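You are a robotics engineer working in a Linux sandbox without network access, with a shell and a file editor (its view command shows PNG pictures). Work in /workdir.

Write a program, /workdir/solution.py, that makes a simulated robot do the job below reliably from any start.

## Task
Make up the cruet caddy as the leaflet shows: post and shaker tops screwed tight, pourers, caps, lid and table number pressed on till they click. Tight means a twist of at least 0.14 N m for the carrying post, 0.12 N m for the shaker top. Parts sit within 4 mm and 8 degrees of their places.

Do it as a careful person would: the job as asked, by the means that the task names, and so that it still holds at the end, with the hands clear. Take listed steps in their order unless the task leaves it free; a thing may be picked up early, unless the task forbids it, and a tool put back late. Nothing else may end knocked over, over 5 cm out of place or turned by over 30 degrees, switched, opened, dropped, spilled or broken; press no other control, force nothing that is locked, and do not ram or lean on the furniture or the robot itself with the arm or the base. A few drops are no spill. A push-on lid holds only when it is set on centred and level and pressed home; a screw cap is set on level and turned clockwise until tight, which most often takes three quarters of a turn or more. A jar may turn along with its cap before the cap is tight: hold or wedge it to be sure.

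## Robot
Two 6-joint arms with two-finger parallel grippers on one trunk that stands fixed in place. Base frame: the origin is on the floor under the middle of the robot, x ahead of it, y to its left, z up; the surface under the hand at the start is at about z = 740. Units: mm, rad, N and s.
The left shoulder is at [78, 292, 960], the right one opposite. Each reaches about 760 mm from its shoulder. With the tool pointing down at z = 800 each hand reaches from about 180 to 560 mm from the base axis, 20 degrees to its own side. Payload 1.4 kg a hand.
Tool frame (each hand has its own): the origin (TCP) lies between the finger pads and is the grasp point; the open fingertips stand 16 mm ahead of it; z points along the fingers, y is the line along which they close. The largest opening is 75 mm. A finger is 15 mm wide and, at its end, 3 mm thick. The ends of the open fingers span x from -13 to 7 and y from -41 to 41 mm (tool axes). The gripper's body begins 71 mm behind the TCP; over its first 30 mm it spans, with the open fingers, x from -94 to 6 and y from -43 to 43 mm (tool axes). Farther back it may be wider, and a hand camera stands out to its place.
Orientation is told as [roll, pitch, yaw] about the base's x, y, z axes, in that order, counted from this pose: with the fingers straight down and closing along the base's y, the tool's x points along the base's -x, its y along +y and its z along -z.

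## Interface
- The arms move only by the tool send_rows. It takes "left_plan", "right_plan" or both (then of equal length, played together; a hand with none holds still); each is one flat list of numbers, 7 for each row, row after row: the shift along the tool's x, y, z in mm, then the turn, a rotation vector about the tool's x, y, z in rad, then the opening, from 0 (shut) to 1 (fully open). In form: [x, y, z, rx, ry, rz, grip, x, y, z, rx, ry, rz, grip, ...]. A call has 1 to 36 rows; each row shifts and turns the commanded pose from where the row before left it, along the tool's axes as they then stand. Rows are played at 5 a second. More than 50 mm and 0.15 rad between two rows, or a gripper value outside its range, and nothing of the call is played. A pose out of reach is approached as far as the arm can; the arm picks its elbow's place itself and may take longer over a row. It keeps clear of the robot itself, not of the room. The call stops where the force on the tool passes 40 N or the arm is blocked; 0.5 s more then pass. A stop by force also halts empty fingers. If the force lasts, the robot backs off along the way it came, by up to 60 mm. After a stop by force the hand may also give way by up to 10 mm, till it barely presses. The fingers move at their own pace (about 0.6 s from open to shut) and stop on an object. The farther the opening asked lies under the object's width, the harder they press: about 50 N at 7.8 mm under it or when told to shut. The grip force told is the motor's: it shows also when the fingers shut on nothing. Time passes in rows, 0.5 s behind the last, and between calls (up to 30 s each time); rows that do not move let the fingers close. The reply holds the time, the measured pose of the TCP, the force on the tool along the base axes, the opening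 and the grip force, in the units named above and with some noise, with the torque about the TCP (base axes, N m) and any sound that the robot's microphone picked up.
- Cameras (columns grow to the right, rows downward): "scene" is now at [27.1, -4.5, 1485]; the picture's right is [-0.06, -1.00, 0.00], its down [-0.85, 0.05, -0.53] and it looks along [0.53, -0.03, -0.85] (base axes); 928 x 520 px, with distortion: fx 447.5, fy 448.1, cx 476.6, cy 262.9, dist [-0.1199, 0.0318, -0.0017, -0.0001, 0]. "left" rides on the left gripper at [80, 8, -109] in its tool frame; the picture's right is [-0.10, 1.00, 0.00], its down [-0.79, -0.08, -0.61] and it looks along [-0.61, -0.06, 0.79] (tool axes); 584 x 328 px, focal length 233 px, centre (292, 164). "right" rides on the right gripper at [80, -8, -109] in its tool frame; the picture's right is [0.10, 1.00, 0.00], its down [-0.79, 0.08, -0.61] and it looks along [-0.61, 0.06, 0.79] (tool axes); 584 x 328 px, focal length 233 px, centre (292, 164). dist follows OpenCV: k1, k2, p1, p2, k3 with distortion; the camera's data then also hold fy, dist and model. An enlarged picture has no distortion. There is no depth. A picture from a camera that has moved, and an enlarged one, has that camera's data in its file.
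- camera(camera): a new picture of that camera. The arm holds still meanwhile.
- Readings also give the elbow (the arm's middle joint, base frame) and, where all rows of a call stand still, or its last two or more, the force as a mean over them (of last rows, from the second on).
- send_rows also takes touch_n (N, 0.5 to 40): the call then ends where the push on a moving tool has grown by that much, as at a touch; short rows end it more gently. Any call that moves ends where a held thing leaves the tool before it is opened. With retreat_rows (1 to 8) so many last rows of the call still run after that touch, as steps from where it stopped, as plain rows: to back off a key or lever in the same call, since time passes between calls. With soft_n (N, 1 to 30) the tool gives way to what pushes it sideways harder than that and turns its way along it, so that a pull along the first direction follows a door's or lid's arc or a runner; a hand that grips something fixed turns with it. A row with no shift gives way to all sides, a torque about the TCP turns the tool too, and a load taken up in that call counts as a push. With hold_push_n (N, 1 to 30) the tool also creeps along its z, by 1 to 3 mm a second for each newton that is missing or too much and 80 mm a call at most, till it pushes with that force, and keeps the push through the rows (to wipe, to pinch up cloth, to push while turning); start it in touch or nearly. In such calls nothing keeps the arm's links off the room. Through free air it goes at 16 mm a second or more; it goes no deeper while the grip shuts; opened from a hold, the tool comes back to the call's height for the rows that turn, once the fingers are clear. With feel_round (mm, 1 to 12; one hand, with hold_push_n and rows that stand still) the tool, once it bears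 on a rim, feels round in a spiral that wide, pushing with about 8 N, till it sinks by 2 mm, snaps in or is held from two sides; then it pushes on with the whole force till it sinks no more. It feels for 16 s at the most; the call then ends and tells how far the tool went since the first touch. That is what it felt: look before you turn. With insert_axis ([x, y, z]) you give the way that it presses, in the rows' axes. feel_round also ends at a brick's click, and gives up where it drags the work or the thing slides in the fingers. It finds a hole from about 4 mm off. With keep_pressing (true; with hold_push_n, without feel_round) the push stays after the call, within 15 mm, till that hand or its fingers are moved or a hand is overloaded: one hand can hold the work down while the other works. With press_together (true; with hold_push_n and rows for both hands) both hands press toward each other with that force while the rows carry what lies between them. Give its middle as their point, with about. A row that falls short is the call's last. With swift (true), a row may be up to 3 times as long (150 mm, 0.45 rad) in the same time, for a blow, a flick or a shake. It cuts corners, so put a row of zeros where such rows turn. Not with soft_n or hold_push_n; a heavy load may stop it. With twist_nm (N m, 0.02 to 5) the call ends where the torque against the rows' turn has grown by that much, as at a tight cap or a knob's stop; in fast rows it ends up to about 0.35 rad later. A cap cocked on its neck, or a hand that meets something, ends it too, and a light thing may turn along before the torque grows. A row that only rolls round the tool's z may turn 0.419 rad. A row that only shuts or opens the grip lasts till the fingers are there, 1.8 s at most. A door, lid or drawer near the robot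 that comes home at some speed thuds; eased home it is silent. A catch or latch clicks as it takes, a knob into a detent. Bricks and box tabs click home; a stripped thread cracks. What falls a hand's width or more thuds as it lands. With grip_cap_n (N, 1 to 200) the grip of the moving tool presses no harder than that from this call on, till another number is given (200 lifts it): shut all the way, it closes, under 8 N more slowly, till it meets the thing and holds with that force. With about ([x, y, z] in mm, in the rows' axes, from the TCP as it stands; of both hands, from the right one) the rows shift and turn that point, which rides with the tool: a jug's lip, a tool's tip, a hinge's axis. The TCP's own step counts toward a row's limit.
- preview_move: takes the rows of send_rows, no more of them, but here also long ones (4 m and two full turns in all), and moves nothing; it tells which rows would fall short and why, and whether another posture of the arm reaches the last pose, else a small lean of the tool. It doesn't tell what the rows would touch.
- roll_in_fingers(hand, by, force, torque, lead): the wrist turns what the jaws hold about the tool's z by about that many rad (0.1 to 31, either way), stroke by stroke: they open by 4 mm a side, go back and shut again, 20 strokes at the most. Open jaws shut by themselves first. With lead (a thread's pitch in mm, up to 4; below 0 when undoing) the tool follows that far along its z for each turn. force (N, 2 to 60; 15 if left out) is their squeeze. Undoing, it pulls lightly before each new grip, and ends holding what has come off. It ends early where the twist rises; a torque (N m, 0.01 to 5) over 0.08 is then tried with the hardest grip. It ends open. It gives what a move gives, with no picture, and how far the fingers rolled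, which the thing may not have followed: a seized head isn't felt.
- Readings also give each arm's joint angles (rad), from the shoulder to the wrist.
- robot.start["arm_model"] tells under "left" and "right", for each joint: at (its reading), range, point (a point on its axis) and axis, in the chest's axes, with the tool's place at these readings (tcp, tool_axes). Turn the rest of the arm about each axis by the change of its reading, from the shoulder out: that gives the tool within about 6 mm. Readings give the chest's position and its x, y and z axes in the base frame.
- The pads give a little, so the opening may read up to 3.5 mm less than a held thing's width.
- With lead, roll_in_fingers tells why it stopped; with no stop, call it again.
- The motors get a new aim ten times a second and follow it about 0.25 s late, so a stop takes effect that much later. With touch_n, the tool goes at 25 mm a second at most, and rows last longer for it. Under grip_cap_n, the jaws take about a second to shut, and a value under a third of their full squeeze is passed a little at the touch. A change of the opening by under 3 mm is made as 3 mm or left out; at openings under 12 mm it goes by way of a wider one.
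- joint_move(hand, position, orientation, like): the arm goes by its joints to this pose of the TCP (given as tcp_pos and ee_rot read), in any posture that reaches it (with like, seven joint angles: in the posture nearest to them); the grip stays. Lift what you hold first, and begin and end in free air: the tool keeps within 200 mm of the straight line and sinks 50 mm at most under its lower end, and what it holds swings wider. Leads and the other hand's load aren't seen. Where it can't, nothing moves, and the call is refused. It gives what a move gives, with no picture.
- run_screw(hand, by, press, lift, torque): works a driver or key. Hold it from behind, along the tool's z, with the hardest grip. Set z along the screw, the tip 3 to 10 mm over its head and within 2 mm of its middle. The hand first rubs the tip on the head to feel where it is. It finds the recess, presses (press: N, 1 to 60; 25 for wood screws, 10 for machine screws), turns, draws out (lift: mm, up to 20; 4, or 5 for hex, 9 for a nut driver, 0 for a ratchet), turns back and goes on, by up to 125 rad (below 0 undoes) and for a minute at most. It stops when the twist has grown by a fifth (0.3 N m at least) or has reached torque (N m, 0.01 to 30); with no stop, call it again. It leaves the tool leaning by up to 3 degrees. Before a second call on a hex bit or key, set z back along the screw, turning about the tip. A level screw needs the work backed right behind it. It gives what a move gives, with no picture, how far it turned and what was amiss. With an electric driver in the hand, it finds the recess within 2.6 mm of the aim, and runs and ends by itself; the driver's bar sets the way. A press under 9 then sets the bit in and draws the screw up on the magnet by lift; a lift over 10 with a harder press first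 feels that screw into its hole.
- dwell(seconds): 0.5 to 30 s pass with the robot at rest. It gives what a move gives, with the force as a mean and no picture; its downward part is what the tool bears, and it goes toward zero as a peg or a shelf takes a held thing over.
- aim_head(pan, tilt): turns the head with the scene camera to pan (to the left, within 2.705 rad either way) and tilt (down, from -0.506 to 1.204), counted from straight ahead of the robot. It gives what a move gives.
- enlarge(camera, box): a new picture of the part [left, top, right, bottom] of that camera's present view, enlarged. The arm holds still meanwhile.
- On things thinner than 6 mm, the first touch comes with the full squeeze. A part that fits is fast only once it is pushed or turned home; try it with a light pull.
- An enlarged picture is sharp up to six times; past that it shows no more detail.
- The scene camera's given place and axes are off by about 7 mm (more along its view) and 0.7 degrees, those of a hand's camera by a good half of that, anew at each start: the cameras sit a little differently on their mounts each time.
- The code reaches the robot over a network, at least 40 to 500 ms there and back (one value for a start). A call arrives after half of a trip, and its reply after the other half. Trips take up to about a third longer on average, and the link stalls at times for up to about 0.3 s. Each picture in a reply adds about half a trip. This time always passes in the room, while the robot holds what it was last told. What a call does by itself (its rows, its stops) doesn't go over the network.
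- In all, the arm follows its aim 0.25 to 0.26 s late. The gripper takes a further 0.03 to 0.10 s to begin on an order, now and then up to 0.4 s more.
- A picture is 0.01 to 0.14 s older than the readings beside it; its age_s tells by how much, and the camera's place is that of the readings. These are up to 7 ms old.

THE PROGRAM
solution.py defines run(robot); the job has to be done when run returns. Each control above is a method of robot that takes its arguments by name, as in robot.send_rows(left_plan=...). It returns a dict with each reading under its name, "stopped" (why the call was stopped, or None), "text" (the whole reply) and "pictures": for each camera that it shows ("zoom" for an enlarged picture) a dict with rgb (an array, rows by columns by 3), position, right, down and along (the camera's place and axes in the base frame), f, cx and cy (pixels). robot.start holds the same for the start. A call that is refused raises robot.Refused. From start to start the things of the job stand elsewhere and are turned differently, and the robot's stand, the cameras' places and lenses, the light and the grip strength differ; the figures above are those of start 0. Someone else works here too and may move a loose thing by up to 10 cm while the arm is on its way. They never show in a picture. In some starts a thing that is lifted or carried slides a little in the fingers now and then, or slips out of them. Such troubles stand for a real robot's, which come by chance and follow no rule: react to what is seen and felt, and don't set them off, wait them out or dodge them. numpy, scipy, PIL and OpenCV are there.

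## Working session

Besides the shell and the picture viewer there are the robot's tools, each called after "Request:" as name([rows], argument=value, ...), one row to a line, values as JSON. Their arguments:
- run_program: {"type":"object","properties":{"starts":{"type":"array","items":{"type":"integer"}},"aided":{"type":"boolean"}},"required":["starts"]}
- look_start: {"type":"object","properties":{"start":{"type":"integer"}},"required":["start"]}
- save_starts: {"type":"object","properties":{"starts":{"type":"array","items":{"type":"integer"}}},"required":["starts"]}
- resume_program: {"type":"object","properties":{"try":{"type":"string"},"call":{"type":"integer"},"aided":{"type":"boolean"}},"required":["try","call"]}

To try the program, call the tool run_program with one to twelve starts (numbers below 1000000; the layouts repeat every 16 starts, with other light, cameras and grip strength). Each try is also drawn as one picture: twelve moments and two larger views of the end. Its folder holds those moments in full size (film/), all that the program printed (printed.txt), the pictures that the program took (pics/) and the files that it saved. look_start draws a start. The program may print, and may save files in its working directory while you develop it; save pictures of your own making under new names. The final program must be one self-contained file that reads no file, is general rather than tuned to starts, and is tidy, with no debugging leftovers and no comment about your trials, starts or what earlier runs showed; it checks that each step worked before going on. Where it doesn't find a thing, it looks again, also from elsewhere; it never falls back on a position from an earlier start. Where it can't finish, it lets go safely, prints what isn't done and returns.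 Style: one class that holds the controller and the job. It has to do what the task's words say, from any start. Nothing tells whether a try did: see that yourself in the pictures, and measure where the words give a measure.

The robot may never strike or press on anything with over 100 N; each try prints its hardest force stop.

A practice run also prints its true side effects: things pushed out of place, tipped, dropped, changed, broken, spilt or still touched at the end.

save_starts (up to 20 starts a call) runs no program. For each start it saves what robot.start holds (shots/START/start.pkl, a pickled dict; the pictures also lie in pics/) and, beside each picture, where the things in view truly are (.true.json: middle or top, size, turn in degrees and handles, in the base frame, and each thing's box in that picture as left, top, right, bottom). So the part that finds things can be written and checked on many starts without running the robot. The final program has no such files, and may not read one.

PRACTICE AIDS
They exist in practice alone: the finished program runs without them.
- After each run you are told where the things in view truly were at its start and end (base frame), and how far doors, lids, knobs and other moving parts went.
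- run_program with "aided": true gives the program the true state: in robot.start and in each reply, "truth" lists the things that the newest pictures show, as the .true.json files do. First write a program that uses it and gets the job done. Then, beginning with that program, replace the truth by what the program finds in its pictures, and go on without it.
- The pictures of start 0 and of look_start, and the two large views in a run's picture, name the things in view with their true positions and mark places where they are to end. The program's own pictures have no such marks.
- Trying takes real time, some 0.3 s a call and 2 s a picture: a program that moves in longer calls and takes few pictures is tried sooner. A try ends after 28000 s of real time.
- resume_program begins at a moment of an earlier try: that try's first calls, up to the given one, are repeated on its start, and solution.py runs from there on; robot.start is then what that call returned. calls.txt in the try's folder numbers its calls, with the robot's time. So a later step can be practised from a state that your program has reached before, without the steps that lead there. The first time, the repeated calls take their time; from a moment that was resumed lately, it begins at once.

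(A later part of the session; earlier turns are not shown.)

```bash
cd /workdir; sed -n 270,395p src/c_vision.py; cat src/e_grasp.py
```

```text
    sizes, ways = np.linalg.eigh(thing.spread - gain @ sliding @ thing.spread)
    ways = ways * np.sqrt(np.maximum(sizes, 0))
    _, sizes, mixes = np.linalg.svd(slopes @ ways / np.sqrt(len(local)), full_matrices=False)
    factor = int(np.clip(min(max(sizes[0] / 3, view.f / project(view, points[0])[1] / 1.5), pixels.std(0).max() / 9), 1, 4))
    small = shrunk(view, factor)
    reach = int(min(3.5 / np.sqrt(np.linalg.eigvalsh(firmness)[0]) / factor + 2, 150))
    shifts = factor * np.stack(np.meshgrid(*[np.arange(-reach, reach + 1)] * 2), -1)
    counts = np.minimum(np.round(1.1 * sizes[:3] / factor), (6, 2, 1)).astype(int)
    found = []
    for amounts in product(*[np.linspace(-2.5, 2.5, 2 * count + 1) if count else [0] for count in counts]):
        if np.dot(amounts, amounts) < 9:
            pose = nudged(thing.pose, ways @ mixes[:3].T @ amounts)
            _, pixels, normals = contour(small, changed(thing, pose=pose), blockers, 3.0)
            score = edge_scores(small, pixels, normals, reach)
            score -= 0.006 * (np.sum(shifts @ firmness * shifts, -1) + np.dot(amounts, amounts))
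            peaks = np.where(score == maximum_filter(score, 7), score, -1).ravel()
            found += [(peaks[i], nudged(pose, gain @ shifts.reshape(-1, 2)[i])) for i in np.argsort(-peaks)[:3]]
    found.sort(key=lambda candidate: -candidate[0])
    return [pose for score, pose in found[:4] if score > 0.7 * found[0][0]], 3 + 3 * factor


def find(view, thing, blockers):
    """The best fit of a thing in a view, or None where it is out of sight."""
    poses, reach = guesses(view, thing, blockers)
    fits = [fit(view, thing, blockers, pose, reach) for pose in poses]
    return max(fits, key=lambda found: found.support - 0.004 * found.surprise, default=None)


def resting(kind, lying=False):
    """How a thing rests on the table, with its middle over the origin."""
    shape = SHAPES[kind]
    if lying:
        return shift((TABLE + shape.rim[:, 0].max()) * Z) @ turn(Y, np.pi / 2) @ shift(-shape.middle)
    return shift((TABLE + 4 * (kind in ("menu", "post"))) * Z) @ turn(X, -0.49 * (kind == "leaflet"))


def sunflower(count, inner, outer):
    """Points spread evenly over a level ring."""
    turns = np.arange(count)
    radii = np.sqrt(np.linspace(inner ** 2, outer ** 2, count))
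    return radii[:, None] * np.stack([np.cos(2.4 * turns), np.sin(2.4 * turns), 0 * turns], -1)


def tones(rgb):
    """Brightness, redness and blueness, as logarithms."""
    return np.log(rgb + 6.0) @ np.array([[1 / 3, 1, 0], [1 / 3, -1, -1], [1 / 3, 0, 1]])


def tones_at(view, points, blockers):
    u, v = project(view, points[in_sight(view, points, blockers)])[0].astype(int).T
    return tones(np.mean([view.rgb[v + down, u + right] for down in (-1, 0) for right in (-1, 0)], axis=0))


def table_tone(view, spot, radius, blockers):
    """The table's tone round a spot, or None where too little of the table shows there."""
    seen = tones_at(view, sunflower(120, radius, radius + 110) + [*spot[:2], TABLE], blockers)
    seen = seen[np.abs(seen[:, 1:] - view.table[1:]).max(1) < 0.045]
    return np.median(seen, axis=0) if len(seen) > 15 else None


def colour_miss(view, thing, blockers):
    """How far a thing's colour, taken against the table round it, is from what it should be; 1 is usual."""
    others = [other for other in blockers if other.name != thing.name]
    seen = tones_at(view, carry(thing.pose, thing.shape.spots), others)
    table = table_tone(view, thing.pose[:3, 3], thing.shape.radius, [*others, thing])
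    usual, tolerance = COLOURS[thing.shape.colour]
    return np.inf if table is None or len(seen) < 4 else np.abs((np.median(seen, axis=0) - table - usual) / tolerance).max()


def bare_share(view, thing, blockers):
    """How much of the ground round a thing, or before the leaflet, has the table's colour."""
    if thing.kind == "leaflet":
        middles = carry(thing.pose, np.outer(np.linspace(-190, 190, 8), X)) - 14 * unit(thing.pose[:3, 1] * [1, 1, 0])
    else:
        middles = carry(thing.pose, thing.shape.middle) + SPINS[::4, :3, 0] * (thing.shape.radius + 10)
    patches = [tones_at(view, [*middle[:2], TABLE] + sunflower(16, 0, 9), [*blockers, thing]) for middle in middles]
    bare = [np.all(np.abs(np.median(patch, axis=0) - view.table) < (0.9, 0.04, 0.04)) for patch in patches if len(patch) > 5]
    return np.mean(bare) if bare else 1.0


def likeness(view, found, blockers):
    """How well a fit stands for a thing on the table: by its edges, its colour and what is round it."""
    shown = found.seen / len(contour(changed(view, centre=view.centre + 5000, size=view.size + 10000), found)[0])
    colour = np.clip(colour_miss(view, found, blockers) - 0.8, 0, 5) * (0.03 if found.kind in ("pourer", "leaflet") else 0.15)
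    return (found.support - 0.003 * found.surprise - 0.3 * max(0.7 - shown, 0) - colour
            - 0.5 * max(0.7 - bare_share(view, found, blockers), 0))


def table_grid(pitch):
    return np.array([(x, y, TABLE) for x in range(230, 831, pitch) for y in range(-650, 651, pitch)], float)


def unexplained(view, factor, known):
    """The edge maps and tones of a view at a smaller size, without what the known things account for."""
    small = shrunk(view, factor)
    free = np.ones(small.rgb.shape[:2], np.uint8)
    for thing in known:
        for part in thing.shape.skin:
            pixels, depth = project(small, carry(thing.pose, part))
            if depth.min() > 20:
                hull = cv2.convexHull(pixels.round().astype(np.int32))
                cv2.fillConvexPoly(free, hull, 0)
                cv2.polylines(free, [hull], True, 0, 2)
    return changed(small, edges=[edges * free for edges in small.edges], free=free)


def candidates(view, thing, spots, cell, blockers):
    """Places round the spots where a resting thing, turned any way, meets edges and its colour; the best first."""
    round_about = is_turned(thing) and abs(thing.pose[2, 2]) > 0.99
    spins = NO_SPIN if round_about else SPINS if thing.kind != "leaflet" else turn(Z, np.arange(-120, -59, 5) * DEG)
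    usual, tolerance = COLOURS[thing.shape.colour]
    levels, found = {}, []
    for spot in spots:
        table = table_tone(view, spot, 0, blockers)
        if table is None or thing.kind == "leaflet" and spot[0] < 600:
            continue
        scale = view.f / np.linalg.norm(spot - view.pose[:3, 3])
        factor = int(2 ** np.clip(np.round(np.log2(scale * thing.shape.radius / 20)), 0, 3))
        if factor not in levels:
            levels[factor] = unexplained(view, factor, [other for other in blockers if hasattr(other, "shape")])
        small, reach = levels[factor], int(0.6 * cell * scale / factor) + 1
        anchor, span = project(small, spot)[0], reach + 3 * thing.shape.radius * scale / factor
        low, high = (np.clip(anchor + way * span, 0, small.size).astype(int) for way in (-1, 1))
        crop = np.s_[low[1]:high[1], low[0]:high[0]]
        tint = small.free[crop] / (1 + np.sum(((tones(small.rgb[crop]) - table - usual) / tolerance) ** 4, -1) / 3)
        for spin in spins:
# ---------------------------------------------------------------------------------------------
# Grasps: tool poses in a part's own frame, each with a cost that says how little it is liked.
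# ---------------------------------------------------------------------------------------------
SPINS = turn(Z, np.arange(36) * 10 * DEG)
NO_SPIN = np.eye(4)[None]


def is_turned(thing):
    return len(thing.shape.cones) > 0


def is_upright(thing):
    return thing.pose[2, 2] > 0.8


def leaning_tool(tilt):
    """The tool pointing down, then leant so that it points along x and its camera sinks."""
    return turn(Y, -tilt) @ DOWN


def girth(shape, grasps):
    """How wide a part is between the pads."""
    if not len(shape.cones):
        return np.full(grasps.shape[:-2], np.ptp(shape.rim[:, 1]))
    r0, z0, r1, z1 = shape.cones.T
    heights = np.clip(carry(grasps, PINCH)[..., 2:], 0, shape.height)
    near = (np.maximum(z0, z1) > heights - 3) & (np.minimum(z0, z1) < heights + 3)
    return 2 * np.where(near, np.maximum(r0, r1), 0).max(-1)


def sound_grasps(kind, grasps, costs):
    """Those of the grasps, with their costs, in which only the pads touch the part."""
    grasps, part = np.array(grasps), Record(pose=np.eye(4), shape=SHAPES[kind])
    sound = gap_to([part], hand_balls(grasps, girth(part.shape, grasps)), HAND_BALLS[:, 3]) > -2.5
    return grasps[sound], np.array(costs)[sound]


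def standing_grasps(kind):
    grasps, costs = [], []
    for (height, depth, cost), tilt in product(GRIPS[kind], (0, 10, 20, 30, 40, 48, 54, 60, 68, 76, -15, -30)):
        if height > np.hypot(depth, 6.5):
            grasps.append(shift(height * Z) @ leaning_tool(tilt * DEG) @ shift((depth - FINGERTIP) * Z))
            costs.append((tilt / 35) ** 2 + cost)
    return sound_grasps(kind, grasps, costs)


def pressing_poses(kind):
    """Tool poses with the fingertips' lowest edge on a standing part, that edge's middle, and their costs."""
    tilts = np.array([0, 10, 20, 30, 38, 46, 54, -10, -20]) * DEG
    edges = np.outer(6 * np.sign(tilts), X) + FINGERTIP * Z
    return shift(PRESSES[kind][1] * Z) @ leaning_tool(tilts) @ shift(-edges), edges, (tilts / 0.4) ** 2


def flat_grasps(kind):
    grasps, costs = [], []
    for (height, depth, cost), tilt, along in product(GRIPS[kind], (0, 15, 30, 45, 60, 75, 88, -15, -30, -45, -60),
                                                      (0, -15, -33, 15, 33)):
        if along * tilt <= 0 and (cost == 0 or abs(along) == 33 or tilt == 0):
            grip = shift([along, 0, height]) @ leaning_tool(tilt * DEG) @ shift((depth - FINGERTIP) * Z)
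            grasps += [grip, turn(Z, np.pi) @ grip]
            costs += [(tilt / 45) ** 2 + (along / 28) ** 2 + cost] * 2
    return sound_grasps(kind, grasps, costs)


def lying_grasps(thing):
    """Grasps from above, with the fingertips just off the table and short of the part's underside."""
    radius = thing.shape.rim[:, 0].max()
    rise = min(radius - 1.5 - 2 * (radius > 10), 10)
    tilts = np.array([0, 10, 20, 30, 40, 46, 50, 53, -10, -20, -28, -34]) * DEG
    grasps, costs = [], []
    for (height, _, cost), tilt, end in product(GRIPS[thing.kind], tilts, (0, np.pi)):
        down = np.array([np.sin(tilt), 0, np.cos(tilt)])
        corner = np.array([6.25 * np.clip(tilt / 0.5, -1, 1), 0, FINGERTIP])
        pinch = corner - (rise - (6.25 * abs(down[0]) - corner[0] * down[0])) * down
        facing = shift(carry(thing.pose, height * Z)) @ turn(Z, heading(thing.pose[:3, 2]) + end)
        grasps.append(inverse(thing.pose) @ facing @ leaning_tool(tilt) @ shift(-pinch))
        costs.append((tilt / 0.7) ** 2 + cost)
    return sound_grasps(thing.kind, grasps, costs)


def grasp_choices(thing):
    """A resting thing's grasps and their costs; for each, the poses from which closing leads to it, and theirs.

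    A standing turned part is the same from all sides. Other things turn a little to meet the pads.
    """
    if is_turned(thing) and is_upright(thing):
        grasps, costs = standing_grasps(thing.kind)
        return grasps, costs, SPINS[None] @ grasps[:, None], np.zeros((len(grasps), len(SPINS)))
    if is_turned(thing):
        grasps, costs = lying_grasps(thing)
        skews, middles = np.array([0, 12, -12, 22, -22, 32, -32, 42, -42]) * DEG, shift(carry(grasps, PINCH) * Z)[:, None]
        picks = middles @ turn(thing.pose[2, :3], skews) @ inverse(middles) @ grasps[:, None]
        return grasps, costs, picks, np.tile((skews / 0.22) ** 2, (len(grasps), 1))
    grasps, costs = flat_grasps(thing.kind)
    skews = np.array([0, 7, -7, 13, -13, 20, -20]) * DEG
    picks = grasps[:, None] @ shift(PINCH) @ turn(X, skews) @ shift(-PINCH)
    leans = np.outer(np.hypot(grasps[:, 0, 0], grasps[:, 1, 0]), skews)
    return grasps, costs, picks, np.where(np.abs(leans) < 14 * DEG, (leans / 0.1) ** 2 + (skews / 0.22) ** 2, np.inf)
```

```bash
cd /workdir; cat src/f_belief.py src/g_motion.py
```

```text
KINDS = {name: name.split()[0] for name in (
    "block", "oil", "vinegar", "pot", "pepper", "lid", "menu", "holder", "leaflet", "stand", "post", "salt", "napkins",
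    "number", "pourer 1", "pourer 2", "top 1", "top 2", "cap 1", "cap 2")}
LOCAL_STRAY = spread(1.0, 0.25)
BLOCK_SLIDE = spread([1, 1, 0], [0, 0, 0.4])


class Setback(Exception):
    """A step did not work; the text says how."""


class CruetCaddy:
    """The controller and the job.

    One Kalman filter holds the errors of the scene camera, of both arms with their cameras, and of
    every thing's pose. Each outline that is found in a picture corrects all of them together.
    """

    def __init__(self, robot):
        self.robot, self.things, self.handled = robot, {}, set()
        self.hand, self.clicked, self.span, self.floor = "left", False, (0.0, 0.0), TABLE
        self.target, self.shunned = None, []
        self.seats = {name: Record(base=base, place=np.array(place, float), entry=entry, turned=0.0, tight=False, done=False)
                      for name, (base, place, entry) in SEATS.items()}
        self.random = np.random.default_rng(0)
        sizes = {"scene": 6, **dict.fromkeys(KINDS, 6)}
        for hand in SIDES:
            sizes.update({hand: len(STRAY_SIZES), hand + " local": 6, hand + " mount": 6})
        ends = np.cumsum(list(sizes.values()))
        self.slots = {name: slice(end - size, end) for (name, size), end in zip(sizes.items(), ends)}
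        self.doubt = np.zeros((ends[-1], ends[-1]))
        self.scene_error = np.zeros(6)
        self.loosen("scene", spread(6, 0.6))
        self.cameras = {camera: plain_view(camera, picture) for camera, picture in robot.start["pictures"].items()}
        self.arms = {}
        for hand, side in SIDES.items():
            reading = read_tool(robot.start, hand)
            mount = inverse(reading) @ self.cameras[hand].given
            self.arms[hand] = Record(
                side=side, reading=reading, aim=reading, stray=np.zeros(len(STRAY_SIZES)), local=np.zeros(6), held=None,
                given_mount=mount, mount=mount, width=robot.start[hand + "_width"], opening=FULLY_OPEN)
            self.loosen(hand, np.diag(STRAY_SIZES ** 2))
            self.loosen(hand + " local", LOCAL_STRAY)
            self.loosen(hand + " mount", spread(3.6, 0.35))

    # ---- The filter ---------------------------------------------------------------------------

    def own(self, name):
        """Picks one body's errors out of all."""
        return np.eye(len(self.doubt))[self.slots[name]]

    def loosen(self, name, noise):
        self.doubt[self.slots[name], self.slots[name]] += noise

    def redefine(self, name, slopes, noise):
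        """A body's errors are from now on these slopes of all errors, and some noise of their own."""
        self.doubt[self.slots[name]] = slopes @ self.doubt
        self.doubt[:, self.slots[name]] = self.doubt @ slopes.T
        self.loosen(name, noise)

    def stray(self, hand, readings):
        arm = self.arms[hand]
        return stray_slopes(arm.side, readings) @ arm.stray + arm.local

    def tool(self, hand):
        """Where the tool truly is."""
        return nudged(self.arms[hand].reading, self.stray(hand, self.arms[hand].reading))

    def reading_for(self, hand, tools, rounds=3):
        readings = tools
        for _ in range(rounds):
            readings = nudged(tools, -self.stray(hand, readings))
        return readings

    def tool_slopes(self, hand):
        arm = self.arms[hand]
        return stray_slopes(arm.side, arm.reading) @ self.own(hand) + self.own(hand + " local")

    def thing_slopes(self, thing):
        if thing.hand is None:
            return self.own(thing.name)
        tool = self.tool(thing.hand)
        slopes = lever(tool, thing.pose) @ self.tool_slopes(thing.hand)
        return slopes + in_axes(tool) @ self.own(thing.name) if thing.name in KINDS else slopes

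    def thing_pose(self, thing):
        thing = self.things.get(thing.name, thing)
        return thing.pose if thing.hand is None else self.tool(thing.hand) @ thing.in_hand

    def view_pose(self, view):
        if view.camera == "scene":
            return view.given @ nudged(np.eye(4), self.scene_error)
        return self.tool(view.camera) @ self.arms[view.camera].mount

    def view_slopes(self, view):
        if view.camera == "scene":
            return in_axes(view.given) @ self.own("scene")
        tool = self.tool(view.camera)
        return (lever(tool, view.pose) @ self.tool_slopes(view.camera)
                + in_axes(tool) @ self.own(view.camera + " mount"))

    def correct(self, change):
        self.scene_error += change[self.slots["scene"]]
        for hand, arm in self.arms.items():
            arm.stray += change[self.slots[hand]]
            arm.local += change[self.slots[hand + " local"]]
            arm.mount = nudged(arm.mount, change[self.slots[hand + " mount"]])
        for name, thing in self.things.items():
            if thing.hand is None:
                thing.pose = nudged(thing.pose, change[self.slots[name]])
            else:
                thing.in_hand = nudged(thing.in_hand, change[self.slots[name]])
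                thing.pose = self.thing_pose(thing)

    def stack_on(self, base):
        """A thing and all that rests on it."""
        return [base] + [thing for other in self.things.values() if other.base == base.name
                         for thing in self.stack_on(other)]

    def jostle(self, base, noise):
        """A thing may have moved by this noise, with all that rests on it."""
        slopes = sum(self.own(thing.name).T @ lever(base.pose, thing.pose) for thing in self.stack_on(base))
        self.doubt += slopes @ noise @ slopes.T

    def put(self, name, pose, noise, base=None):
        """Notes a thing at rest, as sure as the noise and the named thing that it rests on."""
        thing = self.things.setdefault(name, Record(name=name, kind=KINDS[name], shape=SHAPES[KINDS[name]], lead=0.0))
        thing.pose, thing.rest, thing.hand, thing.base = pose, pose, None, base
        slopes = lever(self.things[base].pose, pose) @ self.own(base) if base else 0 * self.own(name)
        self.redefine(name, slopes, noise)
        return thing

    def fingers(self, hand):
        return Record(name=hand + " fingers", kind="fingers", shape=hand_shape(self.arms[hand].width),
                      pose=self.tool(hand), hand=hand, in_hand=np.eye(4))

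    # ---- Looking ------------------------------------------------------------------------------

    def note_reading(self, hand, reading):
        arm = self.arms[hand]
        kept = np.exp(-max(way_length(arm.reading, reading) - 0.5, 0) / 300)
        arm.reading, arm.local = reading, arm.local * kept
        if kept < 1:
            self.redefine(hand + " local", kept * self.own(hand + " local"), (1 - kept ** 2) * LOCAL_STRAY)
        if arm.held:
            arm.held.pose = self.thing_pose(arm.held)

    def call(self, control, **arguments):
        """Calls the robot and notes its readings."""
        reply = getattr(self.robot, control)(**arguments)
        for hand, arm in self.arms.items():
            if hand + "_tcp_pos" in reply:
                self.note_reading(hand, read_tool(reply, hand))
                arm.width = reply[hand + "_width"]
        self.clicked |= "snap" in str(reply.get("heard"))
        return reply

    def whole_view(self, camera):
        """What a camera would take in now."""
        return changed(self.cameras[camera], pose=self.view_pose(self.cameras[camera]))

    def picture(self, camera, points=None, most=6.0):
        """A new view of a camera, enlarged round the points if any are given."""
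        if points is None:
            picture = self.call("camera", camera=camera)["pictures"][camera]
        else:
            box = box_round(self.whole_view(camera), points, most)
            picture = self.call("enlarge", camera=camera, box=box)["pictures"]["zoom"]
        view = plain_view(camera, picture)
        if camera in SIDES:
            self.note_reading(camera, view.given @ inverse(self.arms[camera].given_mount))
        view.pose = self.view_pose(view)
        return view

    def overview(self, zoom, height):
        """The scene camera's view of the whole table and so many mm over its far side, enlarged."""
        whole = self.whole_view("scene")
        corners = np.array([(x, y, z) for x, z in ((170, TABLE), (840, TABLE + height)) for y in (-720, 720)], float)
        points = np.concatenate([corners, corners * [1, 0, 1]])
        pixels, size = raw_pixels(whole, points), np.floor(whole.size / zoom)
        counts = np.ceil(1.06 * np.ptp(pixels, axis=0) / size).astype(int)
        lows = product(*[np.linspace(*ends) for ends in zip(pixels.min(0), pixels.max(0) - size, counts)])
        replies = [self.call("enlarge", camera="scene", box=np.floor([*low, *(low + size)]).tolist()) for low in lows]
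        return pieced([plain_view("scene", reply["pictures"]["zoom"]) for reply in replies], whole, points, zoom)

    def blockers(self, view):
        """All that may stand in the way of a view."""
        limbs = [Record(name=hand + " arm", balls=limb_balls(SIDES[hand], self.tool(hand)))
                 for hand in SIDES if hand != view.camera]
        return [*self.things.values(), *(self.fingers(hand) for hand in SIDES), *limbs]

    def sight(self, view, thing):
        """Fits a thing in a view, within what the filter allows; nothing is noted yet."""
        view.pose = self.view_pose(view)
        thing = changed(thing, pose=self.thing_pose(thing))
        slopes = self.thing_slopes(thing) - lever(view.pose, thing.pose) @ self.view_slopes(view)
        floor = shape_doubt(view, thing)
        view.levels = {factor: changed(level, pose=view.pose) for factor, level in view.levels.items()}
        thing = changed(thing, slopes=slopes, spread=slopes @ self.doubt @ slopes.T + floor, floor=floor)
        return find(view, thing, self.blockers(view))

    def accept(self, view, found):
        """Corrects the filter by a fit."""
        seen, applied = inverse(view.pose) @ found.pose, np.zeros(len(self.doubt))
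        cross = self.doubt @ found.slopes.T
        damping = np.linalg.inv(np.eye(6) + found.information @ (found.slopes @ cross + found.floor))
        for _ in range(3):
            miss = step_between(self.thing_pose(found), self.view_pose(view) @ seen) + found.slopes @ applied
            change = cross @ damping @ (found.pull + found.information @ miss)
            self.correct(change - applied)
            applied = change
        self.doubt -= cross @ damping @ found.information @ cross.T
        self.doubt = (self.doubt + self.doubt.T) / 2
        view.pose = self.view_pose(view)

    def observe(self, view, thing):
        found = self.sight(view, thing)
        if found and found.support > 0.5 and found.surprise < 30:
            self.accept(view, found)

    # ---- Moving -------------------------------------------------------------------------------

    def play(self, hand, aims, **options):
        """Sends the rows that take the arm's aim through these poses, and returns the last reply."""
        arm = self.arms[hand]
        for part in np.array_split(np.array(aims), (len(aims) + 35) // 36):
            steps = step_between(np.eye(4), inverse(np.array([arm.aim, *part[:-1]])) @ part)
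            steps /= np.max([np.linalg.norm(steps[:, :3], axis=1) / 49.9, np.linalg.norm(steps[:, 3:], axis=1) / 0.149,
                             np.ones(len(steps))], 0)[:, None]
            rows = np.c_[steps, np.full(len(part), arm.opening / FULLY_OPEN)]
            reply = self.call("send_rows", **{hand + "_plan": rows.ravel().tolist()}, **options)
            if reply["stopped"]:
                arm.aim = arm.reading
                self.call("dwell", seconds=0.5)
                break
            for step in steps:
                arm.aim = arm.aim @ nudged(np.eye(4), step)
        if arm.held and not self.has_hold(hand, arm.held):
            thing, arm.held = arm.held, None
            self.put(thing.name, thing.rest, spread([3, 3, 0.3], [0.2, 0.2, 4]))
            raise Setback(f"the {thing.name} slipped out of the fingers")
        return reply

    def width_at(self, hand, thing):
        """How wide a thing is where a hand's pads are."""
        return float(girth(thing.shape, inverse(thing.pose) @ self.tool(hand)))

    def has_hold(self, hand, thing):
        return 1.3 < self.arms[hand].width < self.width_at(hand, thing) + 7

    def follow(self, hand, way, pace, force=np.zeros(3), **options):
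        """Moves the true tool along a way, aiming ahead by the joints' friction and by a force to push with."""
        arm = self.arms[hand]
        readings = self.reading_for(hand, way)
        readings[0] = arm.reading
        readings = np.array([arm.reading, *paced(arm.side, readings, pace)])
        joints = stray_slopes(arm.side, readings)[..., :6]
        damped = np.linalg.pinv(joints * ROW_WEIGHTS[:, None], rcond=1e-3) * ROW_WEIGHTS
        leads = [damped[0] @ step_between(arm.reading, arm.aim)]
        for slopes, step in zip(damped[1:], step_between(readings[:-1], readings[1:])):
            leads.append(np.clip(leads[-1] + 5 * slopes @ step, -FRICTION, FRICTION))
        aims = bent(arm.side, readings, leads + leads_for_push(arm.side, readings, PINCH, force))[1:]
        reply = self.play(hand, aims, **options)
        if len(aims) > 3 and not (force.any() or options or reply["stopped"]):
            miss = step_between(readings[-1], arm.reading)
            arm.aim = nudged(arm.aim, miss * np.clip(way_length(readings[-1], arm.reading) / 6, 0.3, 1))
        return reply

    def glide(self, hand, target, pace=14.0, **options):
        return self.follow(hand, straight(self.tool(hand), target), pace, **options)

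    def settle(self, hand, target, point=np.zeros(3), within=0.6):
        """Corrects the tool's place till a point of its frame is where the target pose wants it."""
        arm = self.arms[hand]
        for _ in range(5):
            step = step_between(self.tool(hand) @ shift(point), target @ shift(point))
            if np.linalg.norm(step[:3] * [1, 1, 0.4]) < within and np.linalg.norm(step[3:]) < DEG:
                return
            step[3:] *= np.linalg.norm(step[3:]) > 0.5 * DEG
            self.play(hand, [nudged(arm.aim @ shift(point), step) @ shift(-point)])

    def lower(self, hand, target, point, steered):
        """Steps down to the target, steering over the first mm, till it bears; tells the height that is left."""
        arm, start = self.arms[hand], self.tool(hand)
        gap = lambda: step_between(self.tool(hand) @ shift(point), target @ shift(point))
        height, sunk, least = -gap()[2], 0.0, np.inf
        while -gap()[2] > 0.7 and sunk - (height + gap()[2]) < 6:
            step = gap() * 0.7 * (height + gap()[2] < steered)
            step[3:] = 0
            step[2] = -1.5 if height + gap()[2] < steered + 3 else -2.5
            sunk -= step[2]
            reply = self.play(hand, [nudged(arm.aim, step)])
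            least = min(least, reply[hand + "_force"][2])
            if reply["stopped"] or reply[hand + "_force"][2] > max(least, 0) + 9:
                break
        return -gap()[2]

    def bear(self, hand, rest, point, force):
        """Eases the aim to where a point of the tool, held at a reading, pushes with a force."""
        arm = self.arms[hand]
        aim = bent(arm.side, rest, leads_for_push(arm.side, rest, point, force))
        return self.play(hand, straight(arm.aim, aim)[1:])

    def ease(self, hand):
        """Takes the push off."""
        self.bear(hand, self.arms[hand].reading, PINCH, np.zeros(3))

    def press(self, hand, point, most):
        """Pushes straight down, ever harder till it clicks, and eases off."""
        arm = self.arms[hand]
        rest = arm.reading
        for force in np.arange(6, most + 10, 4):
            if self.clicked:
                break
            reply = self.bear(hand, rest, point, -force * Z)
            if reply["stopped"] or reply[hand + "_force"][2] > most or way_length(rest, arm.reading) > 14 + force:
                break
        self.bear(hand, rest, point, np.zeros(3))

    def set_opening(self, hand, opening, **options):
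        arm = self.arms[hand]
        arm.opening = float(np.clip(opening, 0, FULLY_OPEN))
        return self.play(hand, [arm.aim], **options)

    def room(self, hand, tools):
        """The gap from an arm and its load to everything else, at each pose; none beyond the arm's reach."""
        arm = self.arms[hand]
        centres, radii = arm_balls(arm.side, tools, max(arm.width, arm.opening))
        if arm.held:
            balls = shape_balls(arm.held.shape)
            centres = np.concatenate([centres, carry(tools @ arm.held.in_hand, balls[:, :3])], 1)
            radii = np.r_[radii, balls[:, 3]]
        gaps = gap_to([thing for thing in self.things.values() if thing.hand != hand], centres, radii, 50.0)
        other = OTHER[hand]
        near, sizes = arm_balls(SIDES[other], self.tool(other)[None], self.arms[other].width)
        apart = gaps_between(centres[:, radii > 5], radii[radii > 5], near[0, sizes > 5], sizes[sizes > 5])
        gaps = np.min([gaps, (centres[..., 2] - radii).min(-1) - self.floor, apart - 12], 0)
        least = min(leeway(arm.side, arm.reading) - 0.02, 0)
        return np.where(leeway(arm.side, self.reading_for(hand, tools, 2)) > least, gaps, -np.inf)

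    def leg(self, hand, start, end):
        """The way between two poses; a load that is upright at both stays so."""
        arm = self.arms[hand]
        way = swing(arm.side, start, end)
        if arm.held and min((pose @ arm.held.in_hand)[2, 2] for pose in (start, end)) > 0.99:
            way[1:-1] = levelled(way[1:-1] @ arm.held.in_hand) @ inverse(arm.held.in_hand)
        return way

    def vias(self, hand, start, goal, margin):
        """Random free poses to go by: off the direct way, then off it with any load aslant, then near its ends."""
        chosen = []
        for way, up, lean in ((self.leg(hand, start, goal), 260, 0.0), (swing(SIDES[hand], start, goal), 200, 0.3),
                              (np.array([start, goal]), 110, 0.5)):
            moves = self.random.uniform([-170, -110, 0, -lean, -lean, -0.6], [70, 110, up, lean, lean, 0.6], (150, 6))
            poses = nudged(way[self.random.integers(len(way), size=len(moves))], moves)
            chosen.append(poses[self.room(hand, poses) > margin + 4][:20])
        return np.concatenate(chosen)

    def find_way(self, hand, goal, margin):
        """The shortest way found that keeps the margin; near its ends and straight up from them it may keep less."""
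        ends, load = np.array([self.tool(hand), goal]), self.arms[hand].held
        lifts, gaps = shift(np.outer([0, 30, 60, 100, 140, 190], Z)), self.room(hand, ends) - 1
        nodes = np.concatenate([lifts @ ends[0], lifts @ goal, self.vias(hand, *ends, margin)])
        lengths = way_length(nodes[:, None], nodes[None]) + 40
        if load and is_upright(load):
            lengths += 1000 * angle_between((nodes @ load.in_hand)[:, :3, 2], Z)
        lengths[:, self.room(hand, nodes) < min(margin, *gaps)] = 0
        ways, last = {}, len(lifts)
        for _ in range(300):
            before = dijkstra(lengths, indices=0, return_predecessors=True)[1]
            if before[last] < 0:
                return None
            chain = [last]
            while chain[0] != 0:
                chain.insert(0, before[chain[0]])
            for i, j in zip(chain, chain[1:]):
                if (i, j) not in ways:
                    upward = i // last == j // last < 2
                    way = ways[i, j] = (straight(nodes[i], nodes[j]) if upward else self.leg(hand, nodes[i], nodes[j]))[1:]
                    needs = gaps[i // last] if upward else (gaps + 0.25 * way_length(way[:, None], ends)).min(1)
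                    if not np.all(self.room(hand, way) > np.minimum(needs, margin)):
                        lengths[i, j] = lengths[j, i] = 0
                        break
            else:
                return np.concatenate([ends[:1]] + [ways[pair] for pair in zip(chain, chain[1:])])
        return None

    def edge_away(self, hand):
        """Moves a hand that is hemmed in to the roomiest pose nearby."""
        start = self.tool(hand)
        ends = nudged(start, self.random.uniform(-1, 1, (200, 6)) * [50, 50, 35, 0.15, 0.15, 0.15] + np.r_[15 * Z, 0 * Z])
        worths = self.room(hand, ends) + 60 * np.minimum(leeway(SIDES[hand], self.reading_for(hand, ends, 2)), 0.3)
        need = min(self.room(hand, start[None])[0] - 1.5, 6)
        for end in ends[np.argsort(-worths)]:
            if self.room(hand, straight(start, end)).min() > need:
                return self.glide(hand, end, 6.0)

    def travel(self, hand, goal):
        """Goes to a pose by the roomiest way, slowly where it is narrow."""
        self.hand = hand
        for margin in (30, 20, 13, 8, 5):
            if margin < 15 and self.room(hand, self.tool(hand)[None])[0] < 15:
                self.edge_away(hand)
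            way = self.find_way(hand, goal, margin)
            if way is not None:
                pace = np.clip(-1.3 * maximum_filter(-self.room(hand, way[1:]), 5), 10, 26 if self.arms[hand].held else 40)
                if self.follow(hand, way, pace)["stopped"] or way_length(self.tool(hand), goal) > 40:
                    raise Setback(f"the {hand} arm did not get where it was going")
                return
        raise Setback(f"no free way for the {hand} arm")

    def park(self, hand):
        """Takes a hand aside, out of the head's view; a load stays upright."""
        home, load = parked_tool(SIDES[hand]), self.arms[hand].held
        if load and is_upright(load):
            homes = shift(home[:3, 3]) @ SPINS @ shift(-inverse(load.in_hand)[:3, 3]) @ inverse(load.in_hand)
            home = homes[leeway(SIDES[hand], homes).argmax()]
        if way_length(self.tool(hand), home) > 60:
            self.travel(hand, home)
```

```bash
cd /workdir; cat src/h_plan.py src/i_look.py
```

```text
    # ---- Planning. A scene maps names to things, as they stand now or will stand later. ---------

    def foresee(self, names):
        """The scene once the named parts are in their places."""
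        scene = dict(self.things)
        for name in names:
            if name in scene and self.seats[name].base in scene and not self.is_seated(name):
                scene[name] = changed(scene[name], pose=self.goals(name, scene)[0][0])
        return scene

    def is_seated(self, name):
        return name in self.things and self.things[name].base == self.seats[name].base

    def seat_pose(self, name, scene):
        return scene[self.seats[name].base].pose @ shift(self.seats[name].place)

    def goals(self, name, scene):
        """The poses in which a part may be set in its place, and their costs."""
        seat = self.seat_pose(name, scene)
        if is_turned(scene[name]):
            return seat @ SPINS, np.zeros(len(SPINS))
        leans = np.repeat([0, 5, -5], 2) * DEG
        return seat @ np.tile(SPINS[::18], (3, 1, 1)) @ shift(10 * Z) @ turn(X, leans) @ shift(-10 * Z), 3.0 * (leans != 0)

    def pose_costs(self, hand, tools, openings, obstacles, lift=25.0):
        """How awkward each tool pose is, with the way up and back from it; infinite if it can't be had."""
        flat, openings = tools.reshape(-1, 4, 4), np.broadcast_to(openings, tools.shape[:-2]).ravel()
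        costs, gaps = np.zeros(len(flat)), np.full(len(flat), np.inf)
        for up in {0.0, lift}:
            live = np.flatnonzero(costs < np.inf)
            readings = self.reading_for(hand, shift(up * Z) @ flat[live], 1)
            margin, sway = leeway(SIDES[hand], readings), posture(SIDES[hand], readings).angles[:, 4] - np.pi / 2
            cramped = 0.4 / np.clip(margin + 0.03, 0.03, 0.4) - 1 + 0.5 * sway ** 2
            costs[live] = np.where(margin < 0.01, np.inf, np.maximum(costs[live], cramped))
        for up, back in {(0.0, 0.0), (lift, 0.0), (lift, 1.6 * lift)}:
            for live in np.array_split(np.flatnonzero((costs < np.inf) & (gaps > 1.5)), len(flat) // 1000 + 1):
                if len(live):
                    gap = clearance(SIDES[hand], shift(up * Z) @ flat[live] @ shift(-back * Z), openings[live], obstacles)
                    gaps[live] = np.minimum(gaps[live], gap)
        costs += np.where(gaps < 1.5, np.inf, 10 * np.maximum(1 - gaps / 14, 0) ** 2)
        for failed in self.shunned:
            costs += 5 * np.exp(-(way_length(flat, failed) / 70) ** 2)
        return costs.reshape(tools.shape[:-2])

    def grasp_costs(self, hand, thing, poses, grasps, play, scene):
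        """Costs of grasps of a thing in the given poses, with the fingers open by so much play."""
        obstacles = [other for other in scene.values() if other.name != thing.name]
        return self.pose_costs(hand, poses @ grasps, girth(thing.shape, grasps) + play, obstacles)

    def holds(self, thing, scene):
        """The ways to get hold of a thing, for each hand that can: grasps, picking poses and costs."""
        if thing.hand:
            return {thing.hand: (inverse(thing.in_hand)[None], [None], np.zeros(1))}
        grasps, costs, picks, extras = grasp_choices(thing)
        holds = {}
        for hand in SIDES:
            totals = self.grasp_costs(hand, thing, thing.pose, picks, 18, scene) + extras + costs[:, None]
            usable = [i for i in np.argsort(totals.min(1)) if totals[i].min() < np.inf]
            if usable:
                holds[hand] = grasps[usable], picks[usable, totals[usable].argmin(1)], totals[usable].min(1)
        return holds

    def last_grasps(self, hand, thing, rest, scene):
        """The best few grasps, with their costs, that take a part from a resting pose to its place."""
        goals, goal_costs = self.goals(thing.name, scene)
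        grasps, costs = grasp_choices(changed(thing, pose=rest))[:2]
        costs = costs + (self.grasp_costs(hand, thing, goals, grasps[:, None], 10, scene) + goal_costs).min(1)
        return [(grasps[i], costs[i]) for i in np.argsort(costs)[:8] if costs[i] < np.inf]

    def cheapest(self, thing, holds, goals, goal_costs, scene, most=60):
        """The cheapest move that sets a thing down in one of the goal poses."""
        best = Record(cost=np.inf)
        goals, goal_costs = goals[goal_costs < np.inf], goal_costs[goal_costs < np.inf]
        for hand, (grasps, picks, costs) in holds.items():
            if len(goals) and costs[0] < best.cost:
                totals = self.grasp_costs(hand, thing, goals, grasps[:most, None], 10, scene)
                totals += costs[:most, None] + goal_costs
                row, goal = np.unravel_index(totals.argmin(), totals.shape)
                if totals[row, goal] < best.cost:
                    best = Record(cost=totals[row, goal], hand=hand, pick=picks[row], goal=goals[goal], to="place")
        return best

    def free_spots(self, thing, scene):
        """Roomy places on the table, between the things at its two ends; the handiest first."""
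        low, high = np.clip(self.span, -460, 460)
        spots = np.array([(x, y, TABLE) for x in range(250, 600, 15) for y in np.arange(low, high, 15)], float)
        room = gap_to([other for other in scene.values() if other.name != thing.name], spots[:, None] + 10 * Z, 0.0, 110.0)
        chosen = []
        for i in np.argsort(-room + 0.15 * np.abs(spots[:, 1]) + 0.1 * np.abs(spots[:, 0] - 350)):
            if room[i] > np.ptp(thing.shape.rim[:, 0]) / 2 + 22 and len(chosen) < 18 and all(
                    np.linalg.norm(spots[i] - other) > 60 for other in chosen):
                chosen.append(spots[i])
        return np.array(chosen).reshape(-1, 3)

    def best_stopover(self, thing, holds, scene):
        """The cheapest move to a spot on the table from which a part can go to its place."""
        best, spots = Record(cost=np.inf), self.free_spots(thing, scene)
        for lying in RESTS.get(thing.kind, (False,)) if len(spots) and holds else ():
            rest = resting(thing.kind, lying)
            if lying and abs(thing.rest[2, 2]) < 0.5:
                rest = rest @ turn(Z, heading(rest[2, :3]) - heading(thing.rest[2, :3]))
            stops = shift(spots - TABLE * Z)[:, None] @ SPINS[::2] @ rest
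            onward = np.full(stops.shape[:2], 200.0)
            for hand in SIDES:
                for grasp, cost in self.last_grasps(hand, thing, rest, scene):
                    onward = np.minimum(onward, cost + self.grasp_costs(hand, thing, stops, grasp, 18, scene))
            if is_turned(thing) and not lying:
                onward[:] = onward.min(1, keepdims=True)
            move = self.cheapest(thing, holds, stops.reshape(-1, 4, 4), onward.ravel() + 4 + 2 * lying, scene, 10)
            best = changed(move, to="table") if move.cost < best.cost else best
        return best

    def best_handover(self, thing, holds, scene):
        """The cheapest move to a spot in the air where the other hand takes a flat part over."""
        spots = np.array(list(product((330, 420), (-120, 0, 120), (830, 900))))
        meetings, options = (shift(spots)[:, None] @ SPINS[::2]).reshape(-1, 4, 4), []
        for hand, (grasps, picks, costs) in holds.items():
            giving = self.grasp_costs(hand, thing, meetings, grasps[:20, None], 18, scene) + costs[:20, None]
            for onward, cost in self.last_grasps(OTHER[hand], thing, np.eye(4), scene):
                apart = gaps_between(hand_balls(grasps[:20], 30), HAND_BALLS[:, 3], hand_balls(onward[None], 30)[0],
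                                     HAND_BALLS[:, 3])
                totals = giving + cost + 6 + self.grasp_costs(OTHER[hand], thing, meetings, onward, 18, scene)
                options += [Record(cost=row.min() + 3 * max(2 - gap / 20, 0), hand=hand, pick=pick, grasp=grasp,
                                   goal=meetings[row.argmin()], onward=onward, to="hand")
                            for row, gap, pick, grasp in zip(totals, apart, picks, grasps) if gap > 22]
        for move in sorted(options, key=lambda option: option.cost):
            centres, radii = arm_balls(SIDES[move.hand], (move.goal @ move.grasp)[None], 30)
            others = arm_balls(-SIDES[move.hand], (move.goal @ move.onward)[None], 30)[0][0]
            load = shape_balls(thing.shape)
            if gaps_between(centres, radii, others, radii)[0] > 22 and gap_to(
                    [other for other in scene.values() if other.name != thing.name],
                    carry(move.goal, load[:, :3])[None], load[:, 3])[0] > 35:
                return move
        return Record(cost=np.inf)

    def best_move(self, name, scene):
        """The next move of a part: to its place, or by way of the table or the other hand if that is much easier."""
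        thing = scene[name]
        holds = self.holds(thing, scene)
        moves = [self.cheapest(thing, holds, *self.goals(name, scene), scene)]
        if moves[0].cost > 6:
            moves.append((self.best_handover if thing.kind == "menu" else self.best_stopover)(thing, holds, scene))
        return min(moves, key=lambda move: move.cost)

    def best_contact(self, thing, grasps, costs, openings):
        """The hand, the index and the spin of the handiest of these tool poses at a standing part."""
        obstacles = [other for other in self.things.values() if other.name != thing.name]
        tools = (thing.pose @ SPINS)[None] @ grasps[:, None]
        totals = np.array([self.pose_costs(hand, tools, openings[:, None], obstacles, 12.0) for hand in SIDES])
        if totals.min() == np.inf:
            raise Setback(f"no hand gets at the {thing.name}")
        hand, index, spin = np.unravel_index((totals + costs[:, None]).argmin(), totals.shape)
        return list(SIDES)[hand], index, SPINS[spin]

    def best_arc(self, thing):
        """The hand and grasp that turn a standing part farthest in one stroke; the stroke's ends and its way in."""
        obstacles = [other for other in self.things.values() if other.name != thing.name]
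        grasps, own_costs = standing_grasps(thing.kind)
        tools = (levelled(thing.pose) @ turn(Z, np.arange(72) * 5 * DEG))[None] @ grasps[:, None]
        best, opening = Record(worth=0.0), girth(thing.shape, grasps[0]) + 10
        for hand in SIDES:
            costs, entries = (np.tile(self.pose_costs(hand, tools, opening, obstacles, lift), 2) for lift in (0.0, 25.0))
            for index, limit in product(range(len(grasps)), (1.5, 3.0, 5.0, 9.0)):
                for first, after in np.flatnonzero(np.diff(np.r_[0, costs[index] < limit, 0])).reshape(-1, 2):
                    steps = np.arange(max(first, after - 41), after)
                    row, entry = costs[index, steps], entries[index, steps] + 0.02 * (after - steps)
                    worth = (len(row) - 3) / (4 + own_costs[index] + row.mean() + 0.5 * row.max() + 0.3 * entry.min())
                    if worth > best.worth:
                        start, end, way_in = steps[[-1, 0, entry.argmin()]] * 5 * DEG
                        best = Record(worth=worth, hand=hand, grasp=grasps[index], opening=opening, start=start, end=end,
                                      way_in=way_in)
        if not best.worth:
            raise Setback(f"no hand has room to turn the {thing.name}")
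        return best

    def arrange(self, names):
        """Gives twin parts the handier of their places, and puts first what gains most by coming first."""
        def costs(before):
            return {name: min(self.best_move(name, self.foresee(set(before) - {name})).cost, 100) for name in names}

        def swap():
            self.seats[names[0]], self.seats[names[1]] = self.seats[names[1]], self.seats[names[0]]

        if len(names) < 2 or not all(name in self.things and self.seats[name].base in self.things for name in names):
            return names
        last = costs(names)
        if KINDS[names[0]] == KINDS[names[1]] and not any(map(self.is_seated, names)):
            swap()
            swapped = costs(names)
            if sum(swapped.values()) < sum(last.values()):
                last = swapped
            else:
                swap()
        first = costs(())
        return sorted(names, key=lambda name: first[name] - last[name])

    # ---- Keeping track ------------------------------------------------------------------------

    def close_up(self, camera, things, margin=8.0):
        """An enlarged view of the things, as far as they are in the camera's field."""
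        points = np.concatenate([carry(thing.pose, box_corners(thing.shape.rim.min(0) - margin,
                                                               thing.shape.rim.max(0) + margin)) for thing in things])
        return self.picture(camera, points, 6.0 if camera == "scene" else 4.0)

    def shows(self, view, thing):
        """Whether enough of a thing's outline is in sight to go by."""
        view.pose = self.view_pose(view)
        count = len(contour(view, thing, self.blockers(view))[0])
        return count >= 20 and count > 0.3 * len(contour(view, thing)[0])

    def unsettle(self, thing, size):
        """A thing may have slid by about so many mm: in the fingers, on what bears it, or over the table."""
        if thing.hand:
            to_origin = lever(shift(PINCH), thing.in_hand)
            noise = spread(size * np.array([0.5, 0.05, 0.7]), size * np.array([0.1, 1.2, 0.1]))
            self.loosen(thing.name, to_origin @ noise @ to_origin.T)
        elif thing.base:
            self.jostle(thing, spread(0.5 * size, size))
        else:
            to_origin = lever(shift(carry(thing.pose, thing.shape.middle)), thing.pose)
            noise = spread([size, size, 0], [0, 0, size * min(60 / thing.shape.radius, 2.5)])
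            self.jostle(thing, to_origin @ noise @ to_origin.T)

    def locate(self, view, thing, sizes=(0, 3, 12)):
        """Looks for a thing ever farther from its place; tells whether it is there, or None where it is hidden."""
        if not self.shows(view, thing):
            return None
        doubt, best = self.doubt.copy(), Record(worth=0.45, size=None)
        for rank, size in enumerate(sizes):
            self.unsettle(thing, size)
            found = self.sight(view, thing)
            self.doubt = doubt.copy()
            worth = found.support - 0.004 * found.surprise - 0.05 * rank if found and found.surprise < 30 else 0
            if worth > best.worth:
                best = changed(found, worth=worth, size=size)
            if best.worth > 0.68:
                break
        if best.size is None:
            return False
        self.unsettle(thing, best.size)
        self.accept(view, best)
        if thing.kind == "cap" and not (thing.hand or is_upright(thing)):
            self.weigh_ends(view, thing)
        return True

    def weigh_ends(self, view, thing):
        """Adds to the lead that a lying cap's record has over the one turned end for end, and keeps the better."""
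        middle = shift(carry(thing.pose, thing.shape.middle))
        poses = thing.pose, middle @ turn(Z, np.pi) @ inverse(middle) @ thing.pose
        loose = spread([1.5, 1.5, 0.5], [0.1, 0.1, 5])
        same, other = (fit(view, changed(thing, pose=pose, spread=loose), self.blockers(view), pose, 8) for pose in poses)
        thing.lead += (same.support - other.support) * np.sqrt(same.seen)
        if thing.lead < 0:
            thing.pose, thing.rest, thing.lead = poses[1], poses[1], -thing.lead
            self.unsettle(thing, 1.0)
            self.observe(view, thing)

    def see_landmarks(self, view, names=("block",)):
        """Corrects the filter by those of the named things that are in sight; a moved block is followed."""
        for name in names:
            if name in self.things and self.shows(view, self.things[name]):
                self.locate(view, self.things[name], (0, 3))

    def viewpoints(self, hand, point, distances, margin):
        """Free tool poses that show a place from these distances, in many attitudes."""
        count, side, draw = 400, SIDES[hand], self.random.uniform
        facing = heading(point - arm_base(side)) + draw(-0.7, 0.7, count)
        tools = (shift(point) @ turn(Z, facing) @ leaning_tool(draw(-0.3, 1.0, count)) @ turn(Z, draw(-1, 1, count))
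                 @ shift(np.outer(draw(*distances, count), -Z)) @ turn(Y, draw(0, 0.3, count)))
        tools = tools[leeway(side, tools) > 0.2]
        return tools[self.room(hand, tools) > margin] if len(tools) else tools

    def hand_view(self, hand, tool):
        """What a hand's camera would take in with the tool at a pose."""
        return changed(self.cameras[hand], pose=tool @ self.arms[hand].mount)

    def go_to_see(self, points, needs, distances):
        """Brings a hand's camera to where it shows what is needed most; tells which of the points it shows."""
        best = Record(worth=0.0, seen=np.zeros(len(points), bool))
        for hand in SIDES:
            for tool in self.viewpoints(hand, np.average(points, 0, needs), distances, 35)[:25]:
                seen = in_sight(self.hand_view(hand, tool), points, self.things.values())
                if needs[seen].sum() > best.worth and not self.arms[hand].held:
                    best = Record(worth=needs[seen].sum(), hand=hand, tool=tool, seen=seen)
        if best.worth:
            self.park(OTHER[best.hand])
            self.travel(best.hand, best.tool)
        return best.seen

    def calibrate(self, hand):
        """Learns where the hand's camera sits, and how the arm strays, from a few looks at the block."""
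        arm, middle = self.arms[hand], carry(self.things["block"].pose, BLOCK_TOP * Z)
        fingers = self.fingers(hand)
        self.observe(self.picture(hand, carry(fingers.pose, box_corners((-25, -55, -25), (10, 55, 25)))), fingers)
        for _ in range(5):
            tools = self.viewpoints(hand, middle, (120, 280), 48)
            if len(tools):
                slopes, slot = stray_slopes(arm.side, tools), self.slots[hand]
                doubts = slopes @ self.doubt[slot, slot] @ np.swapaxes(slopes, 1, 2)
                gains = np.linalg.slogdet(doubts + LOCAL_STRAY)[1] - way_length(self.tool(hand), tools) / 200
                self.travel(hand, tools[gains.argmax()])
                self.see_landmarks(self.picture(hand))
        self.park(hand)
```

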